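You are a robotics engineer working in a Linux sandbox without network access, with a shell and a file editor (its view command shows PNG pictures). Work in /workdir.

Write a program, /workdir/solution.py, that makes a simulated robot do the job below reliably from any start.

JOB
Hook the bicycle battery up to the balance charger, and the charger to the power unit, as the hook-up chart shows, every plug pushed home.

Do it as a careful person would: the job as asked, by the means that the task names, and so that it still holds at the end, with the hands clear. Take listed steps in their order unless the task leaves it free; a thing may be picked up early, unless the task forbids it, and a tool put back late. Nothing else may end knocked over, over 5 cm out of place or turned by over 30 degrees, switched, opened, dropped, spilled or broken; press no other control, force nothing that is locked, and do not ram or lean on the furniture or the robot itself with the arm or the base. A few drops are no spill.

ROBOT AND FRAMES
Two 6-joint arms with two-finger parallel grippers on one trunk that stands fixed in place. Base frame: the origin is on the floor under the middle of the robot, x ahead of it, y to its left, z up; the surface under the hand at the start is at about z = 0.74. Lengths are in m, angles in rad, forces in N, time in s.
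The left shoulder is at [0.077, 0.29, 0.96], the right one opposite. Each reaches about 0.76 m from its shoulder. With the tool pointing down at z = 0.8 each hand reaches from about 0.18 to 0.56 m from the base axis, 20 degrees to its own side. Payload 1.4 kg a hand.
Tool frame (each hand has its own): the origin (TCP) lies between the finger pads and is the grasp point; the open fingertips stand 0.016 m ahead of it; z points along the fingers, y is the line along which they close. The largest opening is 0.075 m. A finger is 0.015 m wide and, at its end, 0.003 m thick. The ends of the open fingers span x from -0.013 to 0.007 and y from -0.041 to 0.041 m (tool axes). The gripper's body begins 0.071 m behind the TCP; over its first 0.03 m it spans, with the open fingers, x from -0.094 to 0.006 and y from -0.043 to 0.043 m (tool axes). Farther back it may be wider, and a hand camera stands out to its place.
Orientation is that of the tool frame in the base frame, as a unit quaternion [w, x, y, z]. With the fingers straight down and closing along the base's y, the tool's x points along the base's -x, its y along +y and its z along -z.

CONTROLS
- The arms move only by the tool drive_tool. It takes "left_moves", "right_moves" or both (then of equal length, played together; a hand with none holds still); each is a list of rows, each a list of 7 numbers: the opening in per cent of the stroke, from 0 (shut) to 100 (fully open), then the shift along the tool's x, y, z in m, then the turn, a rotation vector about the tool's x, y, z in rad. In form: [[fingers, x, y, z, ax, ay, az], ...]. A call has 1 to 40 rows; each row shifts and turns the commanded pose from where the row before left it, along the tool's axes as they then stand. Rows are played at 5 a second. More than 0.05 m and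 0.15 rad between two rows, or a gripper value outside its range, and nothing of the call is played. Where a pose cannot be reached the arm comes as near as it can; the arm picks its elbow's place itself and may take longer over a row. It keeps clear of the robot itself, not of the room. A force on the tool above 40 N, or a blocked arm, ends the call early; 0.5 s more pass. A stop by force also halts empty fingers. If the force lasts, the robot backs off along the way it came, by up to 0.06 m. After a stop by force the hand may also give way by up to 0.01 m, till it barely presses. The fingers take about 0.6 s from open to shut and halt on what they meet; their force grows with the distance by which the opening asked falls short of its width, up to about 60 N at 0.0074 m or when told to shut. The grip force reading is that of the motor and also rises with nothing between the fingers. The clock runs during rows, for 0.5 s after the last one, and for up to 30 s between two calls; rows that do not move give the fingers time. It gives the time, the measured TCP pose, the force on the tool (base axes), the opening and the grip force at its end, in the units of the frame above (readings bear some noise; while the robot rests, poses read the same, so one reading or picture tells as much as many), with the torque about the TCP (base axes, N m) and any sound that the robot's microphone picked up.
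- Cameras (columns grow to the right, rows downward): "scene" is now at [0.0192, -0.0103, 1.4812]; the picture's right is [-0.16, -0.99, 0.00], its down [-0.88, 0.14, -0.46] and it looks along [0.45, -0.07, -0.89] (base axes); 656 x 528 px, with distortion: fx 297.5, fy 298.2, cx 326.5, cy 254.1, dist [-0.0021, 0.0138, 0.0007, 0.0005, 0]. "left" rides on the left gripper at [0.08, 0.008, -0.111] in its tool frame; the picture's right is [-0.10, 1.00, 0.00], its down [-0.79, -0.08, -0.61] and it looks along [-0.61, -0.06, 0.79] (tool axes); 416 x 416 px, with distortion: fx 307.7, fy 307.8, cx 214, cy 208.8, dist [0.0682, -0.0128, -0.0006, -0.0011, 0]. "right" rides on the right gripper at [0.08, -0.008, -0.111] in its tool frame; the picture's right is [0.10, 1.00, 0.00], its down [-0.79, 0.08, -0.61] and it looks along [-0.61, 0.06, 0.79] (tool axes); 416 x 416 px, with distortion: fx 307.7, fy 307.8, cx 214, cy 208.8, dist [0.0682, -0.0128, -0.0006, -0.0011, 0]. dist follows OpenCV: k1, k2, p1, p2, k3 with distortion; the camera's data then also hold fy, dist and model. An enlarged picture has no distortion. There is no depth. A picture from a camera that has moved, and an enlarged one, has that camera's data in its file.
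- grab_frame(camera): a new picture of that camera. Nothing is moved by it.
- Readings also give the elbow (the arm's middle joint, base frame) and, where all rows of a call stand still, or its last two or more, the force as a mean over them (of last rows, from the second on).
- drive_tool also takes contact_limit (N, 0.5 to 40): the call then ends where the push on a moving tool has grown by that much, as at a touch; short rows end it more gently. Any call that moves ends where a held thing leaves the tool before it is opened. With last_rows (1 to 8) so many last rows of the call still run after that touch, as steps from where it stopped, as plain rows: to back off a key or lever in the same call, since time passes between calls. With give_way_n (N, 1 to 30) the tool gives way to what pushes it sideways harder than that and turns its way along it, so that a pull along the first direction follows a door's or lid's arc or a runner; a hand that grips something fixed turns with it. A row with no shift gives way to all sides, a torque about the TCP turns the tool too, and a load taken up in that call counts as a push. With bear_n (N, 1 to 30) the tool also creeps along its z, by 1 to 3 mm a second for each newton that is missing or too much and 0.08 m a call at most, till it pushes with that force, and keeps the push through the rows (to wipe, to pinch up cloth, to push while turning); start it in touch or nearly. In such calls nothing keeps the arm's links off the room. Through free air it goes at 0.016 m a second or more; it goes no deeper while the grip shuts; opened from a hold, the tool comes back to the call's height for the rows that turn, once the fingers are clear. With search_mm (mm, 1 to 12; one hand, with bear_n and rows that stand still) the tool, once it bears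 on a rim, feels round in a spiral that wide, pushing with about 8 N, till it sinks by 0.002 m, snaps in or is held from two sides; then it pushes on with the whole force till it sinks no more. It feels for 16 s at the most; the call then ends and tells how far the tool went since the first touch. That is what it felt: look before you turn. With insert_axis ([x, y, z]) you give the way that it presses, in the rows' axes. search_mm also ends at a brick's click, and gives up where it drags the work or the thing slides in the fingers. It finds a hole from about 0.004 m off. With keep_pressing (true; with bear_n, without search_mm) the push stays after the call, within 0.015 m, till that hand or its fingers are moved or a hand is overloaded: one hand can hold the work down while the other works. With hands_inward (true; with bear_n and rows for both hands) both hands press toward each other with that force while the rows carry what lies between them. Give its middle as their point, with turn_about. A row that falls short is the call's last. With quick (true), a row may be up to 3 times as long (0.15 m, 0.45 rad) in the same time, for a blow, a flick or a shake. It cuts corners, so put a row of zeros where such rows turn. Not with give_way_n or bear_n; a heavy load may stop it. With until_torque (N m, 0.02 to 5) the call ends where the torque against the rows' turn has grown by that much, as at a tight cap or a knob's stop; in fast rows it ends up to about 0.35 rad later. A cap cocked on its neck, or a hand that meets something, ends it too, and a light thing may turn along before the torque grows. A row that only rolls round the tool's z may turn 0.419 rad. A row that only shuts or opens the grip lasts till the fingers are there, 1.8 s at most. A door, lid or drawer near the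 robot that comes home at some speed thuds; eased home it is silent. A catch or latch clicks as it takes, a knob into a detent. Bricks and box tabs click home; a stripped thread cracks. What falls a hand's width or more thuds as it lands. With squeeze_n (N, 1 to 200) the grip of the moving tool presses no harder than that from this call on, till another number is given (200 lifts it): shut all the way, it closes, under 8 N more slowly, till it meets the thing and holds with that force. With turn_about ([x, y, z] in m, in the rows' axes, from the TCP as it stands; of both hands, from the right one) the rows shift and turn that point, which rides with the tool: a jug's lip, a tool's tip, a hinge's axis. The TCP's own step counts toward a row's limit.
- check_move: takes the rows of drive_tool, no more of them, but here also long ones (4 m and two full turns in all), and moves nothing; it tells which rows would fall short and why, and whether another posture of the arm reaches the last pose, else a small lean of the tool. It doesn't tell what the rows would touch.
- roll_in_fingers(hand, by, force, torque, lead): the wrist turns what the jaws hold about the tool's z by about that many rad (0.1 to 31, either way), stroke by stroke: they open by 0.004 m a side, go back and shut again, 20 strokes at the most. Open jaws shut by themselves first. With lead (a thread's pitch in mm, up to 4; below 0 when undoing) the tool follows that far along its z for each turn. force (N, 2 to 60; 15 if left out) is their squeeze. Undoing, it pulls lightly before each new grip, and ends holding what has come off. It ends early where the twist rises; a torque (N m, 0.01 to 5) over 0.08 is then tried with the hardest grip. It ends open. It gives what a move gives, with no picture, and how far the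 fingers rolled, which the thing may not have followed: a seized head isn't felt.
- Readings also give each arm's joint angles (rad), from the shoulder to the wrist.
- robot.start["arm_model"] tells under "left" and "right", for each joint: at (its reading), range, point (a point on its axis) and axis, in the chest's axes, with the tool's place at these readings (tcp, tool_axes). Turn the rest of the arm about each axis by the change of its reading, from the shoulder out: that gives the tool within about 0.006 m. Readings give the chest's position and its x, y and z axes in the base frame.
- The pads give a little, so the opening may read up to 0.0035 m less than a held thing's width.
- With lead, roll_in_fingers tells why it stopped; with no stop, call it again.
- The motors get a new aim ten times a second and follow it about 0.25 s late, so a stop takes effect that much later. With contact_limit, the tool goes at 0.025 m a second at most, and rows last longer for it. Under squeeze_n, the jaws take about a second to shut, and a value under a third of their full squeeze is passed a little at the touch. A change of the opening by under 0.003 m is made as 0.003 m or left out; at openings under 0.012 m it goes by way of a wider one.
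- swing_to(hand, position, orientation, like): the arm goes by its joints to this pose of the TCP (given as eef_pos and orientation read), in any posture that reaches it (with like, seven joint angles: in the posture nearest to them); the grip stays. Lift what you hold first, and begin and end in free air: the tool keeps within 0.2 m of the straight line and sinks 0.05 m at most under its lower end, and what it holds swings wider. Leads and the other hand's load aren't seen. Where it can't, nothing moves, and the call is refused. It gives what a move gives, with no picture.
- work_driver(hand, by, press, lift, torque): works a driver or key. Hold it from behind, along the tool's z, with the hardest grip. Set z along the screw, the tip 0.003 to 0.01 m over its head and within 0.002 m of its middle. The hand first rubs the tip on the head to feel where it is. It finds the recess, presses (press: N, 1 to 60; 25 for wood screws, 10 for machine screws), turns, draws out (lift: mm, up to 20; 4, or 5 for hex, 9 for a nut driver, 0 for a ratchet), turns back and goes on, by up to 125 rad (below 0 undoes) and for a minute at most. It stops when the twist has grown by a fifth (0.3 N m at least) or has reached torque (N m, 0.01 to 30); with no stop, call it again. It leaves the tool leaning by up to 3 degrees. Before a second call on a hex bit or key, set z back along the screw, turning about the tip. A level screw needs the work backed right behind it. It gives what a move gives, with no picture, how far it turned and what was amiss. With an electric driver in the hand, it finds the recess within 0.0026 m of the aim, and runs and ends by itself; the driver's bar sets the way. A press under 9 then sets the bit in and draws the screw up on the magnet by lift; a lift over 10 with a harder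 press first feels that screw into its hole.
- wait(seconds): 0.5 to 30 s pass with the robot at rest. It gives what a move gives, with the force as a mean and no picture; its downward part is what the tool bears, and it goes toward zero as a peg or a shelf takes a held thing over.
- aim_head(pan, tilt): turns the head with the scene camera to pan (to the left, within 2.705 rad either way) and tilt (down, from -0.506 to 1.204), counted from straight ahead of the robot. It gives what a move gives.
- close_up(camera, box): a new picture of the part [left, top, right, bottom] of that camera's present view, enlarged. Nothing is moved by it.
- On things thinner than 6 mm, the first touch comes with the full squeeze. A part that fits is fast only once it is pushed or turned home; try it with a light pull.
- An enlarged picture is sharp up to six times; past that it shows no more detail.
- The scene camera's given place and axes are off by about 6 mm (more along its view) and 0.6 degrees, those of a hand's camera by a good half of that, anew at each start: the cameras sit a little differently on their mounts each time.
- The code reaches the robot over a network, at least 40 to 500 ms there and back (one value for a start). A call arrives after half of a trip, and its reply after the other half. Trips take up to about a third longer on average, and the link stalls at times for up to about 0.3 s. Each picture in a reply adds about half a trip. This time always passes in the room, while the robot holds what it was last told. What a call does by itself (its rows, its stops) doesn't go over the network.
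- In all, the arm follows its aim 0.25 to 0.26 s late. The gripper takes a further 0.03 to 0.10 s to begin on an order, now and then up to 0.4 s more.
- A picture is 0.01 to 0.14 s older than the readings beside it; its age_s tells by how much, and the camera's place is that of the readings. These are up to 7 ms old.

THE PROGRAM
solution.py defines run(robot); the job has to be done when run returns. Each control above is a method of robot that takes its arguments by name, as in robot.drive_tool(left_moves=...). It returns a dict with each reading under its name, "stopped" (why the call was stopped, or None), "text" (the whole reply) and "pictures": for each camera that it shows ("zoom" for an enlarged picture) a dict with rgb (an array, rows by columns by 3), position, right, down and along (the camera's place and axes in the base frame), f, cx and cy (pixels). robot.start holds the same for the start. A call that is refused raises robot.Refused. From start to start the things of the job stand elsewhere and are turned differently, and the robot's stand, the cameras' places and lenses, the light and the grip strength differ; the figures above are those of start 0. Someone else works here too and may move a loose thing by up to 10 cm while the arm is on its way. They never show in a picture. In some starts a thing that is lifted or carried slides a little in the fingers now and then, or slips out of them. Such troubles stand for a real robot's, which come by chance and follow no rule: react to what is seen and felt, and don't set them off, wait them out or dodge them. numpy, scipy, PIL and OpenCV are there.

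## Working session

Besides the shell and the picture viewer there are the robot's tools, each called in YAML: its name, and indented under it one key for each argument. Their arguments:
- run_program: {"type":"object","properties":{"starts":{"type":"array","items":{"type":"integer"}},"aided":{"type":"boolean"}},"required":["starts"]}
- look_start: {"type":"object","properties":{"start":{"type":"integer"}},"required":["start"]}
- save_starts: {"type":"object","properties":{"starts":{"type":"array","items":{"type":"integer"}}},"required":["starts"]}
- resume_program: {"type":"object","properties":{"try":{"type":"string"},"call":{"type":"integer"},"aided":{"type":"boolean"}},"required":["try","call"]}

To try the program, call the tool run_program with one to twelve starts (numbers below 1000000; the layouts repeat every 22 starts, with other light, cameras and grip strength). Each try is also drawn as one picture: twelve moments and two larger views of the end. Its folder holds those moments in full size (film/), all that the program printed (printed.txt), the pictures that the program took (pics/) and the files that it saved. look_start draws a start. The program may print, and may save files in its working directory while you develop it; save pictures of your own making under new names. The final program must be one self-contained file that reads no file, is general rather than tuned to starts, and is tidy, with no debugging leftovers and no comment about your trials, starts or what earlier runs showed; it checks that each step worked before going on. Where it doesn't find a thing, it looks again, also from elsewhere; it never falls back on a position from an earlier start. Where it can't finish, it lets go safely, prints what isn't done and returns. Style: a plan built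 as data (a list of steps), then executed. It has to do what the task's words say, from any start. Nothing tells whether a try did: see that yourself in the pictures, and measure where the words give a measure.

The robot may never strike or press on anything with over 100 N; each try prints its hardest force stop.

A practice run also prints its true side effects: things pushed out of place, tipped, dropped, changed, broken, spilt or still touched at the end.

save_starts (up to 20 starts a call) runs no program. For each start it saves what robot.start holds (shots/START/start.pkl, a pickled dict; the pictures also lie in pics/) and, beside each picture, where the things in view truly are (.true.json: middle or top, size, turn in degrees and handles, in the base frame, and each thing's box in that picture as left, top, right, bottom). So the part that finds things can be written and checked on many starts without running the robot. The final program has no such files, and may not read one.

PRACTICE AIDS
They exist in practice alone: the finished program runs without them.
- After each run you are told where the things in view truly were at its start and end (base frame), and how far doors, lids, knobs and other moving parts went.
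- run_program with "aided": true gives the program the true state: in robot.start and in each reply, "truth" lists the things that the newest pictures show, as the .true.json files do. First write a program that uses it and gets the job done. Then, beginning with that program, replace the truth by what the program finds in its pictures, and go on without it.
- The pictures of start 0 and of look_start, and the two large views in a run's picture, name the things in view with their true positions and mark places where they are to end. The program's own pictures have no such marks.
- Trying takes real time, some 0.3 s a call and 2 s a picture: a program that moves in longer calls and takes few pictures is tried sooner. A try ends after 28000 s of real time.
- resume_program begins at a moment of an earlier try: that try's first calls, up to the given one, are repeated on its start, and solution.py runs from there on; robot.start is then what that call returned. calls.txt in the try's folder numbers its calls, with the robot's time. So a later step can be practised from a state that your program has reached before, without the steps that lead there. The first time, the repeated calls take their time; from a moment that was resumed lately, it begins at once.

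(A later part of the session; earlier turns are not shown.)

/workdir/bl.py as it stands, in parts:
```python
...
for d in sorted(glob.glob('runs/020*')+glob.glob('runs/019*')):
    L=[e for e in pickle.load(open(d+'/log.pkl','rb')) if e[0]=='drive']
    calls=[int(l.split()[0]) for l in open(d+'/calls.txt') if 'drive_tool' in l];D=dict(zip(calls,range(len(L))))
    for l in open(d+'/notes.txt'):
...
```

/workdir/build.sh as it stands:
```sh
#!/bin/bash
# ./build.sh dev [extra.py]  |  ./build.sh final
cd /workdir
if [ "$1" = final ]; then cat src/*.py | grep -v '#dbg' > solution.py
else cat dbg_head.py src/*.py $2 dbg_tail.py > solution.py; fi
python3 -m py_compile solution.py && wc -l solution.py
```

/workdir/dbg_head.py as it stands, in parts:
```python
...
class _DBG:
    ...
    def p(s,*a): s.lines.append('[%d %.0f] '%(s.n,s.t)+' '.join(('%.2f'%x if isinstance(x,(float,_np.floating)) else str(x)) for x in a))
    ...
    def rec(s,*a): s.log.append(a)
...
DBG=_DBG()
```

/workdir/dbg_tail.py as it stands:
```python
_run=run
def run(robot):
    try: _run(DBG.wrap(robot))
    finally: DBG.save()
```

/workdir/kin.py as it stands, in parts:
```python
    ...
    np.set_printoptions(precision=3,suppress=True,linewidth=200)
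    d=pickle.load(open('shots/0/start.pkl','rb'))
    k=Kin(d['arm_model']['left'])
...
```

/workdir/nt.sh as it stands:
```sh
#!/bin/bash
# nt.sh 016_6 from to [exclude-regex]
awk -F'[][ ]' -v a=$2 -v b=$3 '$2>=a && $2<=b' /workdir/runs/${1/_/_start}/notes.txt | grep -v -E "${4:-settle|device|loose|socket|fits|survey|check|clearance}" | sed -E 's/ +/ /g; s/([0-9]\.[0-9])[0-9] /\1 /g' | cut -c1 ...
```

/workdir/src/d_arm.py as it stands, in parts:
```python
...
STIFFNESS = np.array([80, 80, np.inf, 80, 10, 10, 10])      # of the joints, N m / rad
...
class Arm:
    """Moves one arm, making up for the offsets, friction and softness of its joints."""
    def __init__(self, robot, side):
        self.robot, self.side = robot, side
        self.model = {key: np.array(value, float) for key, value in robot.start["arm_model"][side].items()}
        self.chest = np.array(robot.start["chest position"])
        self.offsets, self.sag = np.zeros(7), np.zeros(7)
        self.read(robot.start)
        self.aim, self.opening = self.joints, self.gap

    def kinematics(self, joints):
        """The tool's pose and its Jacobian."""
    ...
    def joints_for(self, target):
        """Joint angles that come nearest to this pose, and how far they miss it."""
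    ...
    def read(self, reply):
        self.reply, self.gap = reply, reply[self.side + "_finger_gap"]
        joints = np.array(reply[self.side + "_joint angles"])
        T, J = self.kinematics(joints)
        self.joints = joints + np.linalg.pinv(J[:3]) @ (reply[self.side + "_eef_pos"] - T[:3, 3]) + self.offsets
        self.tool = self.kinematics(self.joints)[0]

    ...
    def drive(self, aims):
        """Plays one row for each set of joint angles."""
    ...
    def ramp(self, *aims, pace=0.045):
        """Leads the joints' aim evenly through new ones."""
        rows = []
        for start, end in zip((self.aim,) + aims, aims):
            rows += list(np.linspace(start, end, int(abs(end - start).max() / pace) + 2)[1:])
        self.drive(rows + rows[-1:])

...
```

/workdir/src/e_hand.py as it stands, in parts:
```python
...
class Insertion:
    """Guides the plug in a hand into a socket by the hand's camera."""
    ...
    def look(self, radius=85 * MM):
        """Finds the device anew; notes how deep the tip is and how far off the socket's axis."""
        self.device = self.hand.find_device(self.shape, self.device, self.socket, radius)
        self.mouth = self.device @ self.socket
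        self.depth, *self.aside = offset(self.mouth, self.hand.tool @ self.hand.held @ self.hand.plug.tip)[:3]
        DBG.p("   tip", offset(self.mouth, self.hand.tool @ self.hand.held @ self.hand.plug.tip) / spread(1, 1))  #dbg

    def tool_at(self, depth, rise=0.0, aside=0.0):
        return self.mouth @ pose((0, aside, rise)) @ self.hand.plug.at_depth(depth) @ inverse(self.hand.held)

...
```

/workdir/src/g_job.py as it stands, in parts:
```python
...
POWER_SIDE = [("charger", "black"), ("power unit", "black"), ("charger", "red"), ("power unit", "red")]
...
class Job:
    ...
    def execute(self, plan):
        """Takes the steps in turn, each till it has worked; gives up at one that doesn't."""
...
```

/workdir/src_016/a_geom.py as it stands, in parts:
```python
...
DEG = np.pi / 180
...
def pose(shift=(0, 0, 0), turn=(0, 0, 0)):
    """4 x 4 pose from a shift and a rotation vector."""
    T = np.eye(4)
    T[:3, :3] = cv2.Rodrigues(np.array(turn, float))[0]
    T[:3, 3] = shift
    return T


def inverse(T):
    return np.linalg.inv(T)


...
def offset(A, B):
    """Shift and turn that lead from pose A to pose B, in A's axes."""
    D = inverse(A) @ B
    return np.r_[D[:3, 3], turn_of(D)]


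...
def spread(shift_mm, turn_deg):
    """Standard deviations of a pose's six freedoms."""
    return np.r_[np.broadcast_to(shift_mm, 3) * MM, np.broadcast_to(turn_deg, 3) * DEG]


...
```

```bash
cd /workdir && grep -l bear_n *.py runs/*/solution.py 2>/dev/null | head; ls runs/020_start32; cat e5.py | head -40; ./nt.sh 020_36 340 350 "loose|socket|fits|survey|check|clearance"; ./nt.sh 020_36 408 422 "loose|socket|fits|survey|check|clearance"; ./nt.sh 020_33 234 246 "loose|socket|fits|survey|check|clearance";  ./nt.sh 020_30 198 250
```

```text
calls.txt
film
film.png
log.pkl
notes.txt
pics
printed.txt
solution.py
def run(robot):
    job=Job(robot)
    for s in('left','right'): job.raise_arm(s)
    job.look()
[340 490] device 0.9 [ 0.9 -0.3 0.5 -0.1 -0.0 0.01]
[340 490] tip [ 4.2 0.0 0.1 0.1 0.0 -0.37]
[340 490] ENTERED
[341 492] PUSH 8
[342 492] device 0.9 [ 0.4 -0.0 -0.2 0.0 -0.2 -0.02]
[342 492] tip [ 8.7 -0.0 -0.0 -0.0 1.5 -0.38]
[343 496] PUSH 14
[344 496] device 0.9 [ 3.3 2.4 0.8 0.4 -0.1 -0.92]
[344 496] tip [ 9.5 0.0 -0.3 -0.0 0.8 0.83]
[345 501] PUSH 20
[346 501] device 0.9 [ 0.3 0.1 -0.2 -0.1 -0.1 -0.48]
[346 501] tip [10.2 -0.0 -0.3 0.2 1.3 0.39]
[347 504] TEXT stopped in row 10 (left hand): the arm was blocked; the commanded pose is now the measured one []
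[347 504] PUSH 25
[348 504] device 0.9 [-1.4 0.3 0.0 -0.0 0.1 -0.1 ]
[348 504] tip [10. -0.0 -0.2 0.7 1.7 0.23]
[349 506] TEXT stopped in row 9 (left hand): the arm was blocked; the commanded pose is now the measured one ['heard: snap']
[349 506] PUSH 30
[410 590] device 0.8 [ 1.0 -0.2 0.5 -0.1 0.4 0.1 ]
[410 590] tip [ 2.9 -0.1 -0.3 0.2 -0.7 0.4 ]
[410 590] ENTERED
[411 593] PUSH 8
[412 593] device 0.8 [ 4.8 -0.6 0.3 -0.5 0.3 0.99]
[412 593] tip [11.2 -0.1 -0.3 0.7 -0.3 -0.33]
[413 597] PUSH 14
[414 597] device 0.8 [ 1.1 -1.3 0.2 0.0 0.1 0.69]
[414 597] tip [11.8 -0.1 -0.4 0.0 0.2 -0.06]
[415 601] PUSH 20
[416 601] device 0.8 [ 1.7 2.1 -0.3 0.4 0.0 -0.43]
[416 601] tip [11.5 0.0 -0.1 0.2 0.3 1.25]
[417 604] TEXT stopped in row 10 (left hand): the arm was blocked; the commanded pose is now the measured one []
[417 604] PUSH 25
[418 604] device 0.9 [ 0.6 3.6 -0.2 0.4 0.1 -0.85]
[418 604] tip [10.2 0.4 -0.0 0.7 0.6 1.27]
[419 607] TEXT stopped in row 9 (left hand): the arm was blocked; the commanded pose is now the measured one []
[419 607] PUSH 30
[420 607] device 0.9 [-7.6 3.4 1.7 -0.1 0.7 -3.86]
[420 607] tip [10.1 1.0 0.0 1.7 1.4 3.28]
[421 610] TEXT stopped in row 9 (left hand): the arm was blocked; the commanded pose is now the measured one ['heard: snap']
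[421 610] PUSH 30
[234 299] device 1.0 [ 1.1 0.6 0.2 -0. -0.1 0.16]
[234 299] tip [ 2.1 0.2 1.3 -0.2 0.3 -0.13]
[234 299] ENTERED
[235 302] PUSH 8
[236 302] device 1.0 [ 0.4 -0.1 -0.0 0.0 -0.1 0.06]
[236 302] tip [ 7.3 0.1 1.0 0.4 1.2 -0.35]
[237 305] PUSH 14
[238 305] device 1.0 [-0.0 -0.0 -0.2 0.0 0. 0.02]
[238 305] tip [ 7.3 0.1 1.0 0.4 1.3 -0.43]
[239 310] PUSH 20
[240 310] device 1.0 [ 0.1 0.0 0.3 0.0 -0.0 -0.01]
[240 310] tip [ 7.4 0.1 0.9 0.4 1.5 -0.5 ]
[241 313] PUSH 25
[242 313] device 1.0 [ 0.0 -0.0 -0.2 0.0 -0.0 -0.03]
[242 313] tip [ 7.6 0.1 0.7 0.4 1.5 -0.58]
[243 316] TEXT stopped in row 8 (left hand): the arm was blocked; the commanded pose is now the measured one []
[243 316] PUSH 30
[244 316] device 1.0 [-5.0 0.5 0.7 -0.0 0.6 0.17]
[244 316] tip [ 8.9 0.0 0.5 0.0 1.8 -0.69]
[245 318] TEXT stopped in row 9 (left hand): the arm was blocked; the commanded pose is now the measured one ['heard: snap']
[245 318] PUSH 34
[199 257] held 0.8 [ 1.5 0.0 0.0 -0.2 -1.2 0.32] slid 0.8 [-0.0 -0.0 0.8 -0.4 -0.7 0.18] 20.10
[202 260] tip [-17.8 3.8 0.7 -0. -0.1 0.08]
[204 261] tip [-8.8 -1.0 0.8 -0.1 -0.3 -0.23]
[206 262] tip [-6.7 -0.2 0.0 -0.2 -0.0 -0.17]
[208 263] tip [-4.4 -0.3 0.2 0.2 0.2 -0.02]
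[210 264] tip [-1.4 0.7 -1.3 0.1 0.1 0.12]
[213 267] tip [ 0.5 1.4 0.0 -0.4 0.7 0.4 ]
[213 267] ENTERED
[214 269] PUSH 8
[215 269] tip [ 0.9 1.1 0.0 -0.3 1.5 0.77]
[216 273] PUSH 14
[217 273] tip [ 1.4 0.8 0.0 -0.3 1.4 0.88]
[218 277] PUSH 20
[219 277] tip [ 1.4 0.7 0.0 -0.3 1.5 0.79]
[220 280] TEXT stopped in row 10 (right hand): the arm was blocked; the commanded pose is now the measured one []
[220 280] PUSH 25
[221 280] tip [-5.3 -3.9 -2.2 -0.7 3.6 0.82]
[221 280] MISSED
[228 289] held 0.6 [ 0.0 0.0 0.0 -0.1 -0.2 -0.03] slid 0.8 [-1.1 -0.0 0.6 -0.2 0.0 -0.19] 19.90
[228 289] SLID
[231 292] tip [-15.9 -1.6 0.1 -0.2 -0.1 -0.09]
[233 293] tip [-11.8 -0.8 -0.2 0.2 0.1 -0.02]
[235 294] tip [-5.9 -0.8 -0.0 0.1 0.1 0.16]
[237 296] tip [-4.4 -0.2 -0.6 0.0 0.2 0.22]
[239 297] tip [-2.8 0.4 -0.7 0.1 0.0 0.18]
[242 299] tip [-0.5 1.3 0.5 -0.4 1.0 0.19]
[242 299] ENTERED
[243 301] PUSH 8
[244 301] tip [ 0.1 0.8 0.5 -0.7 1.2 0.47]
[245 305] PUSH 14
[246 305] tip [ 1.1 0.4 0.5 -0.5 1.3 0.52]
[247 309] TEXT None ['heard: snap']
[247 309] PUSH 20
```

```bash
cd /workdir && cat > solution.py <<'E'
import numpy as np
from scipy.spatial.transform import Rotation as Rot
np.set_printoptions(precision=3,suppress=True,linewidth=200)
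def run(robot):
    def show(r):
        q=r['left_orientation'];R=Rot.from_quat(list(q[1:])+[q[0]]).as_matrix()
        print(r['time_s'],np.array(r['left_eef_pos'])*1e3,'tilt %.1f'%np.degrees(np.arcsin(R[0,2])),r['left_ft_force'],r['left_torque'],[l for l in r['text'].split('\n') if not l.startswith(('time_s','left','right','chest','head'))]);return R
    R=show(robot.start)
    for F in (10,18,26):
        r=robot.drive_tool(left_moves=[[0]*7]*15,bear_n=F,insert_axis=R[0].tolist());R=show(r)
E
```

```text
(no output)
```

resume_program:
  try: "020_start32"
  call: 341

```text
start 32: the program ran to its end; ended at 463 s after 3 calls; force stops 1, the hardest at 40 N; side effects: bc red lead a is still touched; bc supply is still touched; picture: runs/021_start32/film.png
truly, at the start (base frame, m): red lead middle [0.255, 0.256, 0.743]; red plug middle [0.374, 0.238, 0.746], turned -122.0 degrees; red plug middle [0.324, 0.158, 0.746], turned -122.0 degrees; black lead middle [0.24, 0.056, 0.743]; black plug middle [0.346, 0.111, 0.746], turned -86.0 degrees; black plug middle [0.353, 0.017, 0.746], turned -86.0 degrees; yellow lead middle [0.264, -0.107, 0.747]; yellow plug middle [0.358, -0.044, 0.746], turned -95.0 degrees; yellow plug middle [0.349, -0.138, 0.746], turned -95.0 degrees; white lead middle [0.231, -0.222, 0.743]; white plug middle [0.295, -0.124, 0.746], turned -56.0 degrees; white plug middle [0.347, -0.202, 0.746], turned -56.0 degrees; grey bicycle battery middle [0.496, -0.238, 0.78], turned -91.0 degrees; blue balance charger middle [0.505, -0.03, 0.761], turned -90.0 degrees; green power unit middle [0.498, 0.223, 0.775], turned -92.0 degrees; teal cell middle [0.265, 0.423, 0.755], turned -90.0 degrees
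truly, at the end (base frame, m): red lead middle [0.287, 0.259, 0.752]; red plug middle [0.431, 0.257, 0.765], turned -95.0 degrees; red plug middle [0.324, 0.158, 0.746], turned -119.0 degrees; black lead middle [0.298, 0.029, 0.746]; black plug middle [0.347, 0.111, 0.746], turned -84.0 degrees; black plug middle [0.449, -0.003, 0.761], turned -90.0 degrees; yellow lead middle [0.362, -0.16, 0.756]; yellow plug middle [0.447, -0.057, 0.761], turned -90.0 degrees; yellow plug middle [0.447, -0.212, 0.761], turned -90.0 degrees; white lead middle [0.343, -0.191, 0.75]; white plug middle [0.446, -0.111, 0.761], turned -90.0 degrees; white plug middle [0.446, -0.267, 0.761], turned -91.0 degrees; green power unit middle [0.501, 0.224, 0.775], turned -94.0 degrees; teal cell middle [0.265, 0.423, 0.755], turned -90.0 degrees; black cell cover middle [0.38, 0.48, 0.749], turned -90.0 degrees; grey pack lid middle [0.495, 0.47, 0.767], turned -90.0 degrees
451.8 [423.7 259.8 769.4] tilt 30.7 [-6.9, 1.5, 3.0] [-0.02, -0.07, 0.02] ['stops so far: 1, the hardest at 40 N']
455.4 [425.1 260.4 769.8] tilt 27.8 [-14.1, 1.1, 9.6] [0.05, -0.33, 0.03] ['stops so far: 1, the hardest at 40 N']
459.0 [427.7 260.5 768.8] tilt 20.4 [-22.4, 0.4, 14.4] [-0.04, -1.41, 0.02] ['stops so far: 1, the hardest at 40 N']
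462.7 [421.4 261.2 778.2] tilt 7.1 [-29.9, -0.5, 16.7] [0.18, -1.56, 0.08] ['stops so far: 1, the hardest at 40 N']
```

```bash
cd /workdir; cat > e6.py <<'E'
def _push(self,pushes):
    h=self.hand;nose=h.plug.nose
    def go(force):
        goal=h.joints_for(self.goal)[0];J=h.kinematics(goal)[1];line=self.line
        give=J.T@np.r_[line[:3,0],np.cross((line-self.goal)[:3,3],line[:3,0])]/STIFFNESS
        end=goal+self.lead+force*give
        h.drive(list(np.linspace(h.aim,end,int(abs(end-h.aim).max()/.045)+2)[1:]))
        snap='snap' in h.reply['text'];self.look()
        DBG.p('LOAD',force,h.side,h.plug.colour,'tip',offset(self.mouth,h.tool@h.held@h.plug.tip)/spread(1,1),'dev',offset(line,self.mouth)/spread(1,1),'q',(h.joints-goal)*1e3,h.reply[h.side+'_ft_force'],snap)
        DBG.rec('load',force,h.side,h.plug.colour,self.mouth,h.tool,h.held,h.joints,h.aim,goal,give,snap)
        return snap
    s=False
    for seq in((10,3),(8,14,19,3),(8,14,19,3)):
        self.goal,self.line=self.tool_at(nose),self.mouth
        for f in seq: s|=go(f)
    return s or _old(self,pushes[2:])
_old=Insertion.push_home;Insertion.push_home=_push
def run(robot):
    job=Job(robot)
    job.execute([(job.raise_arm,'left'),(job.raise_arm,'right'),(job.look,),(job.calibrate,'left'),(job.calibrate,'right'),(job.look,POWER_SIDE),(job.connect,[POWER_SIDE[0],POWER_SIDE[3]])])
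E
./build.sh dev e6.py
```

```text
1223 solution.py
```

run_program:
  starts: [32,33,41,31]
  aided: true

```text
start 32: the program crashed; ended at 258 s after 206 calls; force stops 1, the hardest at 43 N; side effects: bc red lead a is still touched; picture: runs/022_start32/film.png
truly, at the start (base frame, m): red lead middle [0.255, 0.256, 0.743]; red plug middle [0.374, 0.238, 0.746], turned -122.0 degrees; red plug middle [0.324, 0.158, 0.746], turned -122.0 degrees; black lead middle [0.24, 0.056, 0.743]; black plug middle [0.346, 0.111, 0.746], turned -86.0 degrees; black plug middle [0.353, 0.017, 0.746], turned -86.0 degrees; yellow lead middle [0.264, -0.107, 0.747]; yellow plug middle [0.358, -0.044, 0.746], turned -95.0 degrees; yellow plug middle [0.349, -0.138, 0.746], turned -95.0 degrees; white lead middle [0.231, -0.222, 0.743]; white plug middle [0.295, -0.124, 0.746], turned -56.0 degrees; white plug middle [0.347, -0.202, 0.746], turned -56.0 degrees; grey bicycle battery middle [0.496, -0.238, 0.78], turned -91.0 degrees; blue balance charger middle [0.505, -0.03, 0.761], turned -90.0 degrees; green power unit middle [0.498, 0.223, 0.775], turned -92.0 degrees; teal cell middle [0.265, 0.423, 0.755], turned -90.0 degrees
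truly, at the end (base frame, m): red lead middle [0.255, 0.253, 0.745]; red plug middle [0.379, 0.255, 0.76], turned -88.0 degrees; red plug middle [0.324, 0.158, 0.746], turned -122.0 degrees; black lead middle [0.288, 0.025, 0.746]; black plug middle [0.347, 0.112, 0.746], turned -79.0 degrees; black plug middle [0.431, -0.003, 0.761], turned -89.0 degrees; yellow lead middle [0.264, -0.107, 0.747]; yellow plug middle [0.358, -0.044, 0.746], turned -95.0 degrees; yellow plug middle [0.349, -0.138, 0.746], turned -95.0 degrees; white lead middle [0.231, -0.222, 0.743]; white plug middle [0.295, -0.124, 0.746], turned -56.0 degrees; white plug middle [0.347, -0.202, 0.746], turned -56.0 degrees; green power unit middle [0.444, 0.228, 0.775], turned -89.0 degrees; teal cell middle [0.265, 0.423, 0.755], turned -90.0 degrees; teal cell middle [0.265, 0.459, 0.755], turned -90.0 degrees; black cell cover middle [0.38, 0.48, 0.749], turned -90.0 degrees
commanded pose is now the measured one
lay: the right arm did not get there
shift_plug: the black plug is not where it was seen
shift_plug: stopped in row 3 (left hand): the arm was blocked; the commanded pose is now the measured one
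lay: stopped in row 12 (left hand): the force on the tool passed its limit at 43 N (the readings are from after the stop); the commanded pose is now the measured one
shift_plug: the black plug is not where it was seen
Traceback (most recent call last):
  File "solution.py", line 1222, in run
    try: _run(DBG.wrap(robot))
         ~~~~^^^^^^^^^^^^^^^^^
  File "solution.py", line 1219, in run
    job.execute([(job.raise_arm,'left'),(job.raise_arm,'right'),(job.look,),(job.calibrate,'left'),(job.calibrate,'right'),(job.look,POWER_SIDE),(job.connect,[POWER_SIDE[0],POWER_SIDE[3]])])
    ~~~~~~~~~~~^^^^^^^^^^^^^^^^^^^^^^^^^^^^^^^^^^^^^^^^^^^^^^^^^^^^^^^^^^^^^^^^^^^^^^^^^^^^^^^^^^^^^^^^^^^^^^^^^^^^^^^^^^^^^^^^^^^^^^^^^^^^^^^^^^^^^^^^^^^^^^^^^^^^^^^^^^^^^^^^^^^^^^^^^^^^^^^
  File "solution.py", line 1176, in execute
    if self.attempt(*step):
       ~~~~~~~~~~~~^^^^^^^
  File "solution.py", line 1164, in attempt
    action(*arguments)
    ~~~~~~^^^^^^^^^^^^
  File "solution.py", line 1146, in connect
    if not self.attempt(self.shift_plug, *self.next_move([key for key in keys if key in self.seen.plugs])):
           ~~~~~~~~~~~~^^^^^^^^^^^^^^^^^^^^^^^^^^^^^^^^^^^^^^^^^^^^^^^^^^^^^^^^^^^^^^^^^^^^^^^^^^^^^^^^^^^
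  File "solution.py", line 1164, in attempt
    action(*arguments)
    ~~~~~~^^^^^^^^^^^^
  File "solution.py", line 1083, in shift_plug
    if self.plug_in(key, insertion) if lying else self.push_again(key, insertion):
                                                  ~~~~~~~~~~~~~~~^^^^^^^^^^^^^^^^
  File "solution.py", line 1111, in push_again
    return insertion.push_home(PUSHES[:3] if key in self.pushed_home and self.tries[key] == 1 else PUSHES)
           ~~~~~~~~~~~~~~~~~~~^^^^^^^^^^^^^^^^^^^^^^^^^^^^^^^^^^^^^^^^^^^^^^^^^^^^^^^^^^^^^^^^^^^^^^^^^^^^
  File "solution.py", line 1214, in _push
    for f in seq: s|=go(f)
                     ~~^^^
  File "solution.py", line 1205, in go
    end=goal+self.lead+force*give
        ~~~~^~~~~~~~~~
TypeError: unsupported operand type(s) for +: 'float' and 'NoneType'

start 33: the program crashed; ended at 353 s after 278 calls; force stops 0; side effects: bc black lead b is still touched; picture: runs/022_start33/film.png
truly, at the start (base frame, m): red lead middle [0.286, 0.297, 0.743]; red plug middle [0.4, 0.336, 0.746], turned -94.0 degrees; red plug middle [0.392, 0.242, 0.746], turned -94.0 degrees; black lead middle [0.292, 0.111, 0.743]; black plug middle [0.391, 0.177, 0.746], turned -79.0 degrees; black plug middle [0.409, 0.085, 0.746], turned -79.0 degrees; yellow lead middle [0.317, -0.022, 0.743]; yellow plug middle [0.423, 0.019, 0.746], turned -88.0 degrees; yellow plug middle [0.427, -0.075, 0.746], turned -88.0 degrees; white lead middle [0.258, -0.112, 0.742]; white plug middle [0.373, -0.089, 0.746], turned -102.0 degrees; white plug middle [0.352, -0.181, 0.746], turned -102.0 degrees; green power unit middle [0.543, 0.325, 0.775], turned -90.0 degrees; blue balance charger middle [0.555, 0.07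, 0.761], turned -90.0 degrees; teal cell middle [0.315, 0.523, 0.755], turned -90.0 degrees; grey bicycle battery middle [0.555, -0.185, 0.78], turned -90.0 degrees
truly, at the end (base frame, m): red lead middle [0.319, 0.335, 0.743]; red plug middle [0.448, 0.351, 0.746], turned -96.0 degrees; red plug middle [0.393, 0.239, 0.746], turned -114.0 degrees; black lead middle [0.337, 0.109, 0.746]; black plug middle [0.392, 0.178, 0.746], turned -87.0 degrees; black plug middle [0.485, 0.097, 0.76], turned -89.0 degrees; yellow lead middle [0.317, -0.022, 0.743]; yellow plug middle [0.423, 0.019, 0.746], turned -88.0 degrees; yellow plug middle [0.427, -0.075, 0.746], turned -88.0 degrees; white lead middle [0.258, -0.112, 0.742]; white plug middle [0.373, -0.089, 0.746], turned -102.0 degrees; white plug middle [0.352, -0.181, 0.746], turned -102.0 degrees; blue balance charger middle [0.55, 0.073, 0.761], turned -87.0 degrees; green power unit middle [0.553, 0.326, 0.775], turned -93.0 degrees; grey bicycle battery middle [0.555, -0.185, 0.78], turned -90.0 degrees; hook-up chart middle [0.784, 0.08, 0.873], turned -87.0 degrees
ked; the commanded pose is now the measured one
lay: the left arm did not get there
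shift_plug: the black plug is not where it was seen
shift_plug: stopped in row 3 (left hand): the arm was blocked; the commanded pose is now the measured one
shift_plug: the black plug is not where it was seen
shift_plug: stopped in row 4 (left hand): the arm was blocked; the commanded pose is now the measured one
shift_plug: the black plug is not where it was seen
Traceback (most recent call last):
  File "solution.py", line 1222, in run
    try: _run(DBG.wrap(robot))
         ~~~~^^^^^^^^^^^^^^^^^
  File "solution.py", line 1219, in run
    job.execute([(job.raise_arm,'left'),(job.raise_arm,'right'),(job.look,),(job.calibrate,'left'),(job.calibrate,'right'),(job.look,POWER_SIDE),(job.connect,[POWER_SIDE[0],POWER_SIDE[3]])])
    ~~~~~~~~~~~^^^^^^^^^^^^^^^^^^^^^^^^^^^^^^^^^^^^^^^^^^^^^^^^^^^^^^^^^^^^^^^^^^^^^^^^^^^^^^^^^^^^^^^^^^^^^^^^^^^^^^^^^^^^^^^^^^^^^^^^^^^^^^^^^^^^^^^^^^^^^^^^^^^^^^^^^^^^^^^^^^^^^^^^^^^^^^^
  File "solution.py", line 1176, in execute
    if self.attempt(*step):
       ~~~~~~~~~~~~^^^^^^^
  File "solution.py", line 1164, in attempt
    action(*arguments)
    ~~~~~~^^^^^^^^^^^^
  File "solution.py", line 1146, in connect
    if not self.attempt(self.shift_plug, *self.next_move([key for key in keys if key in self.seen.plugs])):
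           ~~~~~~~~~~~~^^^^^^^^^^^^^^^^^^^^^^^^^^^^^^^^^^^^^^^^^^^^^^^^^^^^^^^^^^^^^^^^^^^^^^^^^^^^^^^^^^^
  File "solution.py", line 1164, in attempt
    action(*arguments)
    ~~~~~~^^^^^^^^^^^^
  File "solution.py", line 1083, in shift_plug
    if self.plug_in(key, insertion) if lying else self.push_again(key, insertion):
                                                  ~~~~~~~~~~~~~~~^^^^^^^^^^^^^^^^
  File "solution.py", line 1111, in push_again
    return insertion.push_home(PUSHES[:3] if key in self.pushed_home and self.tries[key] == 1 else PUSHES)
           ~~~~~~~~~~~~~~~~~~~^^^^^^^^^^^^^^^^^^^^^^^^^^^^^^^^^^^^^^^^^^^^^^^^^^^^^^^^^^^^^^^^^^^^^^^^^^^^
  File "solution.py", line 1214, in _push
    for f in seq: s|=go(f)
                     ~~^^^
  File "solution.py", line 1205, in go
    end=goal+self.lead+force*give
        ~~~~^~~~~~~~~~
TypeError: unsupported operand type(s) for +: 'float' and 'NoneType'

start 41: the program crashed; ended at 241 s after 137 calls; force stops 0; side effects: bc red lead a is still touched; picture: runs/022_start41/film.png
truly, at the start (base frame, m): red lead middle [0.349, 0.367, 0.743]; red plug middle [0.464, 0.404, 0.746], turned -95.0 degrees; red plug middle [0.455, 0.31, 0.746], turned -95.0 degrees; black lead middle [0.414, 0.244, 0.743]; black plug middle [0.529, 0.275, 0.746], turned -98.0 degrees; black plug middle [0.517, 0.182, 0.746], turned -98.0 degrees; yellow lead middle [0.376, 0.081, 0.743]; yellow plug middle [0.485, 0.124, 0.746], turned -92.0 degrees; yellow plug middle [0.482, 0.03, 0.746], turned -92.0 degrees; white lead middle [0.332, -0.081, 0.743]; white plug middle [0.399, 0.016, 0.746], turned -58.0 degrees; white plug middle [0.448, -0.065, 0.746], turned -58.0 degrees; green power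 unit middle [0.59, 0.379, 0.775], turned -90.0 degrees; blue balance charger middle [0.605, 0.12, 0.761], turned -90.0 degrees; grey bicycle battery middle [0.583, -0.11, 0.78], turned -92.0 degrees
truly, at the end (base frame, m): red lead middle [0.364, 0.379, 0.746]; red plug middle [0.486, 0.399, 0.76], turned -92.0 degrees; red plug middle [0.456, 0.309, 0.746], turned -100.0 degrees; black lead middle [0.403, 0.218, 0.743]; black plug middle [0.53, 0.276, 0.746], turned -88.0 degrees; black plug middle [0.492, 0.149, 0.746], turned -90.0 degrees; yellow lead middle [0.376, 0.081, 0.743]; yellow plug middle [0.485, 0.124, 0.746], turned -92.0 degrees; yellow plug middle [0.482, 0.03, 0.746], turned -92.0 degrees; white lead middle [0.332, -0.081, 0.743]; white plug middle [0.399, 0.016, 0.746], turned -58.0 degrees; white plug middle [0.448, -0.065, 0.746], turned -58.0 degrees; green power unit middle [0.55, 0.371, 0.775], turned -89.0 degrees; teal cell middle [0.365, 0.573, 0.755], turned -90.0 degrees; black cell cover middle [0.48, 0.63, 0.749], turned -90.0 degrees; teal cell middle [0.365, 0.609, 0.755], turned -90.0 degrees
shift_plug: stopped in row 4 (left hand): the arm was blocked; the commanded pose is now the measured one
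shift_plug: stopped in row 3 (left hand): the arm was blocked; the commanded pose is now the measured one
Traceback (most recent call last):
  File "solution.py", line 1222, in run
    try: _run(DBG.wrap(robot))
         ~~~~^^^^^^^^^^^^^^^^^
  File "solution.py", line 1219, in run
    job.execute([(job.raise_arm,'left'),(job.raise_arm,'right'),(job.look,),(job.calibrate,'left'),(job.calibrate,'right'),(job.look,POWER_SIDE),(job.connect,[POWER_SIDE[0],POWER_SIDE[3]])])
    ~~~~~~~~~~~^^^^^^^^^^^^^^^^^^^^^^^^^^^^^^^^^^^^^^^^^^^^^^^^^^^^^^^^^^^^^^^^^^^^^^^^^^^^^^^^^^^^^^^^^^^^^^^^^^^^^^^^^^^^^^^^^^^^^^^^^^^^^^^^^^^^^^^^^^^^^^^^^^^^^^^^^^^^^^^^^^^^^^^^^^^^^^^
  File "solution.py", line 1176, in execute
    if self.attempt(*step):
       ~~~~~~~~~~~~^^^^^^^
  File "solution.py", line 1164, in attempt
    action(*arguments)
    ~~~~~~^^^^^^^^^^^^
  File "solution.py", line 1146, in connect
    if not self.attempt(self.shift_plug, *self.next_move([key for key in keys if key in self.seen.plugs])):
           ~~~~~~~~~~~~^^^^^^^^^^^^^^^^^^^^^^^^^^^^^^^^^^^^^^^^^^^^^^^^^^^^^^^^^^^^^^^^^^^^^^^^^^^^^^^^^^^
  File "solution.py", line 1164, in attempt
    action(*arguments)
    ~~~~~~^^^^^^^^^^^^
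  File "solution.py", line 1083, in shift_plug
    if self.plug_in(key, insertion) if lying else self.push_again(key, insertion):
                                                  ~~~~~~~~~~~~~~~^^^^^^^^^^^^^^^^
  File "solution.py", line 1111, in push_again
    return insertion.push_home(PUSHES[:3] if key in self.pushed_home and self.tries[key] == 1 else PUSHES)
           ~~~~~~~~~~~~~~~~~~~^^^^^^^^^^^^^^^^^^^^^^^^^^^^^^^^^^^^^^^^^^^^^^^^^^^^^^^^^^^^^^^^^^^^^^^^^^^^
  File "solution.py", line 1214, in _push
    for f in seq: s|=go(f)
                     ~~^^^
  File "solution.py", line 1205, in go
    end=goal+self.lead+force*give
        ~~~~^~~~~~~~~~
TypeError: unsupported operand type(s) for +: 'float' and 'NoneType'

start 31: the program crashed; ended at 183 s after 148 calls; force stops 0; side effects: bc red lead a is still touched; picture: runs/022_start31/film.png
truly, at the start (base frame, m): red lead middle [0.234, 0.196, 0.741]; red plug middle [0.323, 0.277, 0.746], turned -71.0 degrees; red plug middle [0.354, 0.188, 0.746], turned -71.0 degrees; black lead middle [0.335, 0.128, 0.743]; black plug middle [0.451, 0.171, 0.746], turned -98.0 degrees; black plug middle [0.438, 0.078, 0.746], turned -98.0 degrees; yellow lead middle [0.313, -0.102, 0.743]; yellow plug middle [0.408, -0.036, 0.746], turned -87.0 degrees; yellow plug middle [0.428, -0.128, 0.746], turned -79.0 degrees; white lead middle [0.273, -0.115, 0.744]; white plug middle [0.386, -0.084, 0.746], turned -98.0 degrees; white plug middle [0.372, -0.177, 0.746], turned -99.0 degrees; green power unit middle [0.551, 0.275, 0.775], turned -93.0 degrees; grey bicycle battery middle [0.544, -0.194, 0.78], turned -84.0 degrees; blue balance charger middle [0.545, 0.015, 0.761], turned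 -92.0 degrees; teal cell middle [0.315, 0.473, 0.755], turned -90.0 degrees
truly, at the end (base frame, m): red lead middle [0.324, 0.284, 0.746]; red plug middle [0.477, 0.306, 0.761], turned -91.0 degrees; red plug middle [0.357, 0.182, 0.746], turned -100.0 degrees; black lead middle [0.335, 0.128, 0.743]; black plug middle [0.451, 0.171, 0.746], turned -98.0 degrees; black plug middle [0.438, 0.078, 0.746], turned -98.0 degrees; yellow lead middle [0.313, -0.102, 0.743]; yellow plug middle [0.408, -0.036, 0.746], turned -87.0 degrees; yellow plug middle [0.428, -0.128, 0.746], turned -79.0 degrees; white lead middle [0.273, -0.115, 0.744]; white plug middle [0.386, -0.084, 0.746], turned -98.0 degrees; white plug middle [0.372, -0.177, 0.746], turned -99.0 degrees; green power unit middle [0.535, 0.277, 0.775], turned -90.0 degrees; teal cell middle [0.315, 0.473, 0.755], turned -90.0 degrees; black cell cover middle [0.43, 0.53, 0.749], turned -90.0 degrees; grey pack lid middle [0.545, 0.52, 0.767], turned -90.0 degrees
shift_plug: the left arm did not get there
connect: the left arm did not get there
look: the left arm did not get there
shift_plug: stopped in row 3 (left hand): the arm was blocked; the commanded pose is now the measured one
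lay: the left arm did not get there
Traceback (most recent call last):
  File "solution.py", line 1222, in run
    try: _run(DBG.wrap(robot))
         ~~~~^^^^^^^^^^^^^^^^^
  File "solution.py", line 1219, in run
    job.execute([(job.raise_arm,'left'),(job.raise_arm,'right'),(job.look,),(job.calibrate,'left'),(job.calibrate,'right'),(job.look,POWER_SIDE),(job.connect,[POWER_SIDE[0],POWER_SIDE[3]])])
    ~~~~~~~~~~~^^^^^^^^^^^^^^^^^^^^^^^^^^^^^^^^^^^^^^^^^^^^^^^^^^^^^^^^^^^^^^^^^^^^^^^^^^^^^^^^^^^^^^^^^^^^^^^^^^^^^^^^^^^^^^^^^^^^^^^^^^^^^^^^^^^^^^^^^^^^^^^^^^^^^^^^^^^^^^^^^^^^^^^^^^^^^^^
  File "solution.py", line 1176, in execute
    if self.attempt(*step):
       ~~~~~~~~~~~~^^^^^^^
  File "solution.py", line 1164, in attempt
    action(*arguments)
    ~~~~~~^^^^^^^^^^^^
  File "solution.py", line 1146, in connect
    if not self.attempt(self.shift_plug, *self.next_move([key for key in keys if key in self.seen.plugs])):
           ~~~~~~~~~~~~^^^^^^^^^^^^^^^^^^^^^^^^^^^^^^^^^^^^^^^^^^^^^^^^^^^^^^^^^^^^^^^^^^^^^^^^^^^^^^^^^^^
  File "solution.py", line 1164, in attempt
    action(*arguments)
    ~~~~~~^^^^^^^^^^^^
  File "solution.py", line 1083, in shift_plug
    if self.plug_in(key, insertion) if lying else self.push_again(key, insertion):
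                                                  ~~~~~~~~~~~~~~~^^^^^^^^^^^^^^^^
  File "solution.py", line 1111, in push_again
    return insertion.push_home(PUSHES[:3] if key in self.pushed_home and self.tries[key] == 1 else PUSHES)
           ~~~~~~~~~~~~~~~~~~~^^^^^^^^^^^^^^^^^^^^^^^^^^^^^^^^^^^^^^^^^^^^^^^^^^^^^^^^^^^^^^^^^^^^^^^^^^^^
  File "solution.py", line 1214, in _push
    for f in seq: s|=go(f)
                     ~~^^^
  File "solution.py", line 1205, in go
    end=goal+self.lead+force*give
        ~~~~^~~~~~~~~~
TypeError: unsupported operand type(s) for +: 'float' and 'NoneType'
```

```bash
cd /workdir; grep -h -E "LOAD|TEXT|PUSH" runs/022*/notes.txt | sed -E 's/ +/ /g; s/([0-9]\.[0-9])[0-9]([] ])/\1\2/g; s/^\[[0-9 ]*\] LOAD//; s/ False//; s/q \[[^]]*\]//' | cut -c1-140
```

```text
[32 46] TEXT None ["left hand out of reach, approached as far as the arm can: row 4 (row 4: the arm would meet the robot's body; short by 0.
[33 47] TEXT None ["left hand out of reach, approached as far as the arm can: row 1 (row 1: the arm would meet the robot's body; short by 0.
[34 47] TEXT None ["left hand out of reach, approached as far as the arm can: row 1 (row 1: the arm would meet the robot's body; short by 0.
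[36 48] TEXT None ["left hand out of reach, approached as far as the arm can: row 1 (row 1: the arm would meet the robot's body; short by 0.
[41 59] TEXT None ["left hand out of reach, approached as far as the arm can: row 1 (row 1: the arm would meet the robot's body; short by 0.
[43 60] TEXT None ["left hand out of reach, approached as far as the arm can: row 1 (row 1: the arm would meet the robot's body; short by 0.
[47 71] TEXT None ["left hand out of reach, approached as far as the arm can: row 2 (row 2: the arm would meet the robot's body; short by 0.
[48 72] TEXT None ["left hand out of reach, approached as far as the arm can: row 1 (row 1: the arm would meet the robot's body; short by 0.
[50 72] TEXT None ["left hand out of reach, approached as far as the arm can: row 1 (row 1: the arm would meet the robot's body; short by 0.
[51 73] TEXT None ["left hand out of reach, approached as far as the arm can: row 1 (row 1: the arm would meet the robot's body; short by 0.
[52 74] TEXT None ["left hand out of reach, approached as far as the arm can: row 1 (row 1: the arm would meet the robot's body; short by 0.
[59 77] TEXT None ["left hand out of reach, approached as far as the arm can: row 1 (row 1: the arm would meet the robot's body; short by 0.
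[60 78] TEXT None ["left hand out of reach, approached as far as the arm can: row 1 (row 1: the arm would meet the robot's body; short by 0.
[61 79] TEXT None ["left hand out of reach, approached as far as the arm can: row 1 (row 1: the arm would meet the robot's body; short by 0.
[63 80] TEXT None ["left hand out of reach, approached as far as the arm can: row 1 (row 1: the arm would meet the robot's body; short by 0.
 10 left red tip [11.1 0.1 0.2 -0.5 -0.6 -0.1] dev [ 4. -0.2 1.3 0.2 -0.2 -0.4]  [-17.4, 0.7, 3.7]
 3 left red tip [11.1 0.1 0.1 -0.4 0.1 0.0] dev [ 1.4 -0.0 0.0 0.1 -0.2 -0.6]  [-7.2, -0.5, -0.3]
 8 left red tip [11.0 0.1 0.1 -0.3 0.0 -0.1] dev [ 2.0 0.3 1.0 -0.0 -0.1 -0.0]  [-10.6, -0.3, 2.0]
 14 left red tip [11.1 0.1 0.2 -0.2 -0.0 -0.3] dev [ 3.7 -0.6 2. -0.0 -0.3 -0.1]  [-17.8, 0.4, -0.7]
[125 156] TEXT stopped in row 3 (left hand): the arm was blocked; the commanded pose is now the measured one ['heard: snap']
 10 left red tip [10.4 0.0 -0.0 -0.8 -0.0 0.8] dev [ 5.1 2.2 1.7 0.5 -0.2 -0.8]  [-13.2, 0.8, 0.0]
 3 left red tip [10.3 0.0 -0.1 -0.6 0.7 1.1] dev [ 3.0 0.9 0.8 0.4 -0.3 -1.4]  [-5.5, 1.2, 1.7]
 8 left red tip [10.1 -0.0 -0.0 -0.0 0.6 0.6] dev [ 1.7 0.8 0.4 -0.1 -0.2 -0.2]  [-10.3, 1.3, 1.7]
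 14 left red tip [10.0 -0.0 0.0 0.1 0.5 0.5 ] dev [ 3.9 1.3 1.7 -0.2 -0.4 -0.3]  [-18.3, 1.1, 2.6]
[66 84] TEXT stopped in row 3 (left hand): the arm was blocked; the commanded pose is now the measured one []
 10 right black tip [10.5 0.2 -0.0 -0.3 0.3 0.6] dev [ 3.2 0.3 0.7 0.1 -0.2 -0.2]  [-16.7, -5.3, 1.3]
 3 right black tip [10.5 0.1 -0.1 -0.5 0.6 0.7] dev [ 1.4 0.3 0.1 0.0 -0.1 -0.0]  [-5.1, -0.3, 2.9]
 8 right black tip [10.5 0.2 -0.1 -0.5 0.6 0.7] dev [ 1.5 0.2 0.6 0.1 -0.2 -0.1]  [-8.4, 0.8, 1.4]
 14 right black tip [10.8 0.2 -0.0 -0.5 0.5 0.8 ] dev [ 3.2 0.2 0.8 0.3 -0.3 -0.3]  [-16.3, -1.2, 0.2]
[117 143] TEXT stopped in row 3 (right hand): the arm was blocked; the commanded pose is now the measured one ['heard: snap']
 10 left red tip [ 9.6 0.0 -0.1 -0.4 0.9 -0.2] dev [ 2.6 -0.0 1.6 0.1 -0.3 -0.0]  [-15.4, 1.8, 2.4]
 3 left red tip [ 9.7 0.0 -0.2 -0.4 1.4 -0.2] dev [ 0.3 -0.9 -0.0 0.1 -0.3 -0.0]  [-8.8, 0.7, 4.4]
 8 left red tip [ 9.7 0.0 -0.2 -0.4 1.2 -0.3] dev [ 1.6 -0.7 1.3 0.0 -0.1 -0.1]  [-12.4, 1.5, 2.2]
 14 left red tip [ 9.7 0.0 -0.2 -0.2 1.1 -0.2] dev [ 3.4 -0.4 2.1 -0.0 -0.4 -0.0]  [-18.3, 2.9, 3.9]
[174 212] TEXT stopped in row 3 (left hand): the arm was blocked; the commanded pose is now the measured one []
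[176 219] TEXT stopped in row 12 (left hand): the force on the tool passed its limit at 43 N (the readings are from after the stop); the com
 10 left red tip [10.4 0.3 0.0 0.6 -1.0 3.1] dev [12.4 2.9 2.1 0.1 -0.5 -3.2]  [-11.2, -0.2, -1.6]
 3 left red tip [10.4 0.3 0.0 0.8 -0.8 3.5] dev [10.5 3.7 0.6 0.1 -0.4 -3.6]  [-5.2, 1.4, 0.5]
 8 left red tip [10.3 0.0 -0. 0.5 0.4 0.4] dev [ 2.1 -0.5 1. -0.0 -0.0 -0.1]  [-10.6, 0.9, 1.3]
[60 76] TEXT stopped in row 4 (left hand): the arm was blocked; the commanded pose is now the measured one []
 10 left black tip [11.7 -0.0 -1.8 0.4 0.5 0.0] dev [ 3.1 1.0 0.6 -0.0 -0.2 0.0]  [-15.8, 2.1, 0.2]
 3 left black tip [11.8 -0.0 -1.9 0.5 1.0 -0.2] dev [ 1.0 0.2 -0.4 0.0 -0.0 -0.1]  [-5.1, -1.3, 3.8]
 8 left black tip [12.0 -0.0 -1.8 0.4 0.9 -0.3 ] dev [ 1.5 0.4 1.1 -0.0 -0.2 0.1]  [-11.8, 1.0, 0.4]
 14 left black tip [12.8 -0.0 -1.8 0.3 0.7 -0.4] dev [ 3.5 0.8 2.0 -0.1 -0.5 0.5]  [-15.4, 1.3, -0.9]
[109 133] TEXT stopped in row 3 (left hand): the arm was blocked; the commanded pose is now the measured one []
 10 left red tip [10.3 0.1 -0.1 -0.1 0.4 -0.2] dev [ 2.5 -1.3 1.4 -0.1 -0.3 -0.0]  [-16.9, 0.0, 2.6]
 3 left red tip [10.3 0.1 -0.2 -0.0 0.9 0.0] dev [ 0.3 -0.3 -0.0 -0.0 -0.3 -0.0]  [-8.9, 0.2, 4.4]
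 8 left red tip [10.3 0.1 -0.2 -0.0 1.0 -0.0] dev [ 1.6 -0.6 1.4 -0.0 -0.2 0.0]  [-10.7, 0.2, 1.5]
 14 left red tip [10.4 0.1 -0.2 -0.0 0.9 -0.0] dev [ 3.2 -1.5 2.0 -0.1 -0.4 0.0]  [-22.3, -0.5, 5.0]
[167 202] TEXT stopped in row 3 (left hand): the arm was blocked; the commanded pose is now the measured one []
 10 left red tip [10.6 0.0 -0.0 -0.5 0.1 -0.3 ] dev [ 2.7 -1.0 1.4 0.0 -0.3 -0.1]  [-14.5, 0.1, 2.3]
 3 left red tip [10.5 0.0 -0.2 -0.5 1.2 -0.0] dev [ 0.4 -0.1 -0.3 0.1 -0.3 -0.2]  [-8.8, -0.7, 2.3]
 8 left red tip [10.5 0.0 -0.2 -0.5 0.9 -0.1 ] dev [ 1.6 -0.9 1.6 -0.1 -0.1 -0.0]  [-8.8, 1.4, 2.2]
[225 274] TEXT stopped in row 4 (left hand): the arm was blocked; the commanded pose is now the measured one []
 10 left black tip [11.6 0.4 0.1 -0.1 -0.0 -0.0] dev [ 2.9 0.8 0.8 -0.0 -0.3 0.1]  [-15.7, 2.3, 2.2]
 3 left black tip [11.6 0.4 0.0 -0.0 0.6 -0.1] dev [ 0.8 0.2 -0.0 0.0 -0.0 -0.1]  [-2.4, -0.5, 0.2]
 8 left black tip [11.6 0.4 0.0 -0.1 0.6 -0.2 ] dev [ 1.5 0.7 0.5 -0.0 -0.1 0.1]  [-13.3, 0.7, 0.6]
[63 113] TEXT stopped in row 4 (left hand): the arm was blocked; the commanded pose is now the measured one []
 10 left red tip [ 7.2 0.5 -0.3 0.3 -0.7 3.6] dev [15.3 2.9 2.6 0.2 -0.3 -3.4]  [-6.2, 2.3, -3.8]
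 3 left red tip [ 7.4 0.4 -0.4 0.5 -0.6 4.0] dev [12.8 3.5 0.2 0.1 -0.0 -3.7]  [-3.5, 0.6, 0.7]
 8 left red tip [ 9.8 0.2 -0.5 0.6 1.1 0.9] dev [ 2.3 -0.3 0.8 -0.0 -0.1 -0.1]  [-15.8, -0.6, 2.9]
 14 left red tip [ 9.9 0.2 -0.4 0.5 0.8 0.8] dev [ 4.4 -0.6 2.2 -0.0 -0.3 -0.2]  [-19.0, -1.1, 0.9]
[112 194] TEXT stopped in row 3 (left hand): the arm was blocked; the commanded pose is now the measured one []
```

```bash
cd /workdir && cat > mk7.py <<'E'
import pickle,sys,numpy as np
run,n,body=sys.argv[1],int(sys.argv[2]),sys.argv[3];d='runs/'+run
L=[e for e in pickle.load(open(d+'/log.pkl','rb')) if e[0]=='drive']
calls=[int(l.split()[0]) for l in open(d+'/calls.txt') if 'drive_tool' in l];e=L[calls.index(n)]
M=pickle.load(open('shots/0/start.pkl','rb'))['arm_model']
open('e7.py','w').write(f'''
def run(robot):
    robot.start.setdefault('arm_model',{M})
    a=Arm(robot,{e[1]!r});a.offsets=np.array({e[4].tolist()})-a.joints;a.read(robot.start);a.aim=np.array({e[2].tolist()});a.opening=0
    line=pose(a.tool[:3,3]+(0.04,0,-0.012));rel=inverse(line)@a.tool;line=line@pose((.004,0,0))
    def aim(F,p=0,y=0):
        T=line@pose(turn=(0,p*DEG,y*DEG))@rel;goal=a.joints_for(T)[0];J=a.kinematics(goal)[1]
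        return goal+F*J.T@np.r_[line[:3,0],np.cross((line-T)[:3,3],line[:3,0])]/STIFFNESS
    def go(*aims,pace=.045):
        try: a.ramp(*aims,pace=pace)
        except Trouble as t: print(t)
        print(a.reply['time_s'],abs(np.array(aims)-a.joints).max(),offset(line,a.tool@inverse(rel))/spread(1,1),'snap' in a.reply['text'])
        return 'snap' in a.reply['text']
    def rock(F,A,n=6): return go(aim(F),*[aim(F,A*np.sin(t),A*np.cos(t)) for t in np.arange(n)*2*np.pi/n],aim(F),aim(3))
    {body}
''')
E
python3 mk7.py 020_start32 341 "rock(20,1.5) or rock(20,3) or rock(22,3)"; ./build.sh dev e7.py; ./nt.sh 022_31 24 64 "loose|socket|fits|survey|clearance|TEXT"; grep TEXT runs/022_start31/notes.txt | head -5 | cut -c1-400
```

```text
1218 solution.py
[25 36] STEP connect [('charger', 'black'), ('power unit', 'red')]
[25 36] efforts [('cb', 1.06), ('pr', 0.17)]
[26 36] check left hand would fall short: row 2 (row 2: the arm would meet the robot's body; short by 0.047 m and 0.0 rad; another posture of the arm 
[27 36] check left hand would fall short: row 1, 2 (row 1: the arm would meet the robot's body; short by 0.137 m and 0.227 rad; another posture of the
[28 36] check left hand would fall short: row 2 (row 2: the arm would meet the robot's body; short by 0.015 m and 0.0 rad; another posture of the arm 
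[29 36] check every row is in reach
[29 36] CHOICE (('power unit', 'red'), 'left', 0.006, False) tilt 30.0 cost 0.7 space 94.2 [309.4 280.27] 19.6 -> [409.9 300.27]
[31 44] plug 0.8 [-9.4 3.3 -4.0 0.0 0.6 -0.46]
[33 47] settle [1.4 1.3 4.9 ]
[34 47] settle [1.6 1.2 4.53]
[35 47] plug 0.8 [-1.6 -0.9 1.3 0.1 0.3 -0.01]
[38 56] plug 0.8 [-0.2 0.2 0.1 0.0 0.0 0.07]
[38 56] grasp miss [ 1.4 1.9 15.7 0.0 0.3 0.07]
[40 58] settle [ 3.8 -0.0 5.29]
[41 59] settle [ 3.7 -0.0 5.29]
[42 59] plug 0.8 [ 0.0 0.1 -0.0 0.0 0.1 -0.01]
[45 68] plug 0.7 [ 0.3 0.2 0.1 0.0 -0.0 0.09]
[45 68] grasp miss [ 2.9 -1.2 19.5 -0.4 -0.7 -0.25]
[47 71] settle [ 3.9 -0.6 12.35]
[48 72] settle [ 3.8 -0.7 12.07]
[49 72] plug 0.8 [ 0.0 -0.3 -0.5 0.1 0.0 -0.17]
[50 72] TROUBLE shift_plug the left arm did not get there
[51 73] TROUBLE connect the left arm did not get there
[52 74] TROUBLE look the left arm did not get there
[52 74] efforts [('cb', 1.06), ('pr', 0.47)]
[53 74] check left hand would fall short: row 1, 2 (row 1: the arm would meet the robot's body; short by 0.022 m and 0.087 rad; another posture of the
[54 74] check left hand would fall short: row 1, 2 (row 1: the arm would meet the robot's body; short by 0.022 m and 0.1 rad; another posture of the a
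[55 74] check left hand would fall short: row 2 (row 2: the arm would meet the robot's body; short by 0.041 m and 0.0 rad; another posture of the arm 
[56 74] check every row is in reach
[56 74] CHOICE (('power unit', 'red'), 'left', 0.012, False) tilt 30.0 cost 0.7 space 95.9 [309.4 280.27] 19.6 -> [409.9 300.27]
[58 76] plug 0.9 [-10.5 2.7 -3.1 0.0 0.6 -0.48]
[60 78] settle [-4.5 -1.8 5.79]
[61 79] settle [-4.6 -1.8 5.79]
[62 79] plug 0.7 [-0.4 0.1 0.4 0.1 0.4 0.08]
[32 46]    TEXT None ["left hand out of reach, approached as far as the arm can: row 4 (row 4: the arm would meet the robot's body; short by 0.007 m and 0.0 rad)"]
[33 47]    TEXT None ["left hand out of reach, approached as far as the arm can: row 1 (row 1: the arm would meet the robot's body; short by 0.005 m and 0.0 rad)"]
[34 47]    TEXT None ["left hand out of reach, approached as far as the arm can: row 1 (row 1: the arm would meet the robot's body; short by 0.007 m and 0.0 rad)"]
[36 48]    TEXT None ["left hand out of reach, approached as far as the arm can: row 1 (row 1: the arm would meet the robot's body; short by 0.01 m and 0.017 rad)"]
[41 59]    TEXT None ["left hand out of reach, approached as far as the arm can: row 1 (row 1: the arm would meet the robot's body; short by 0.004 m and 0.017 rad)"]
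```

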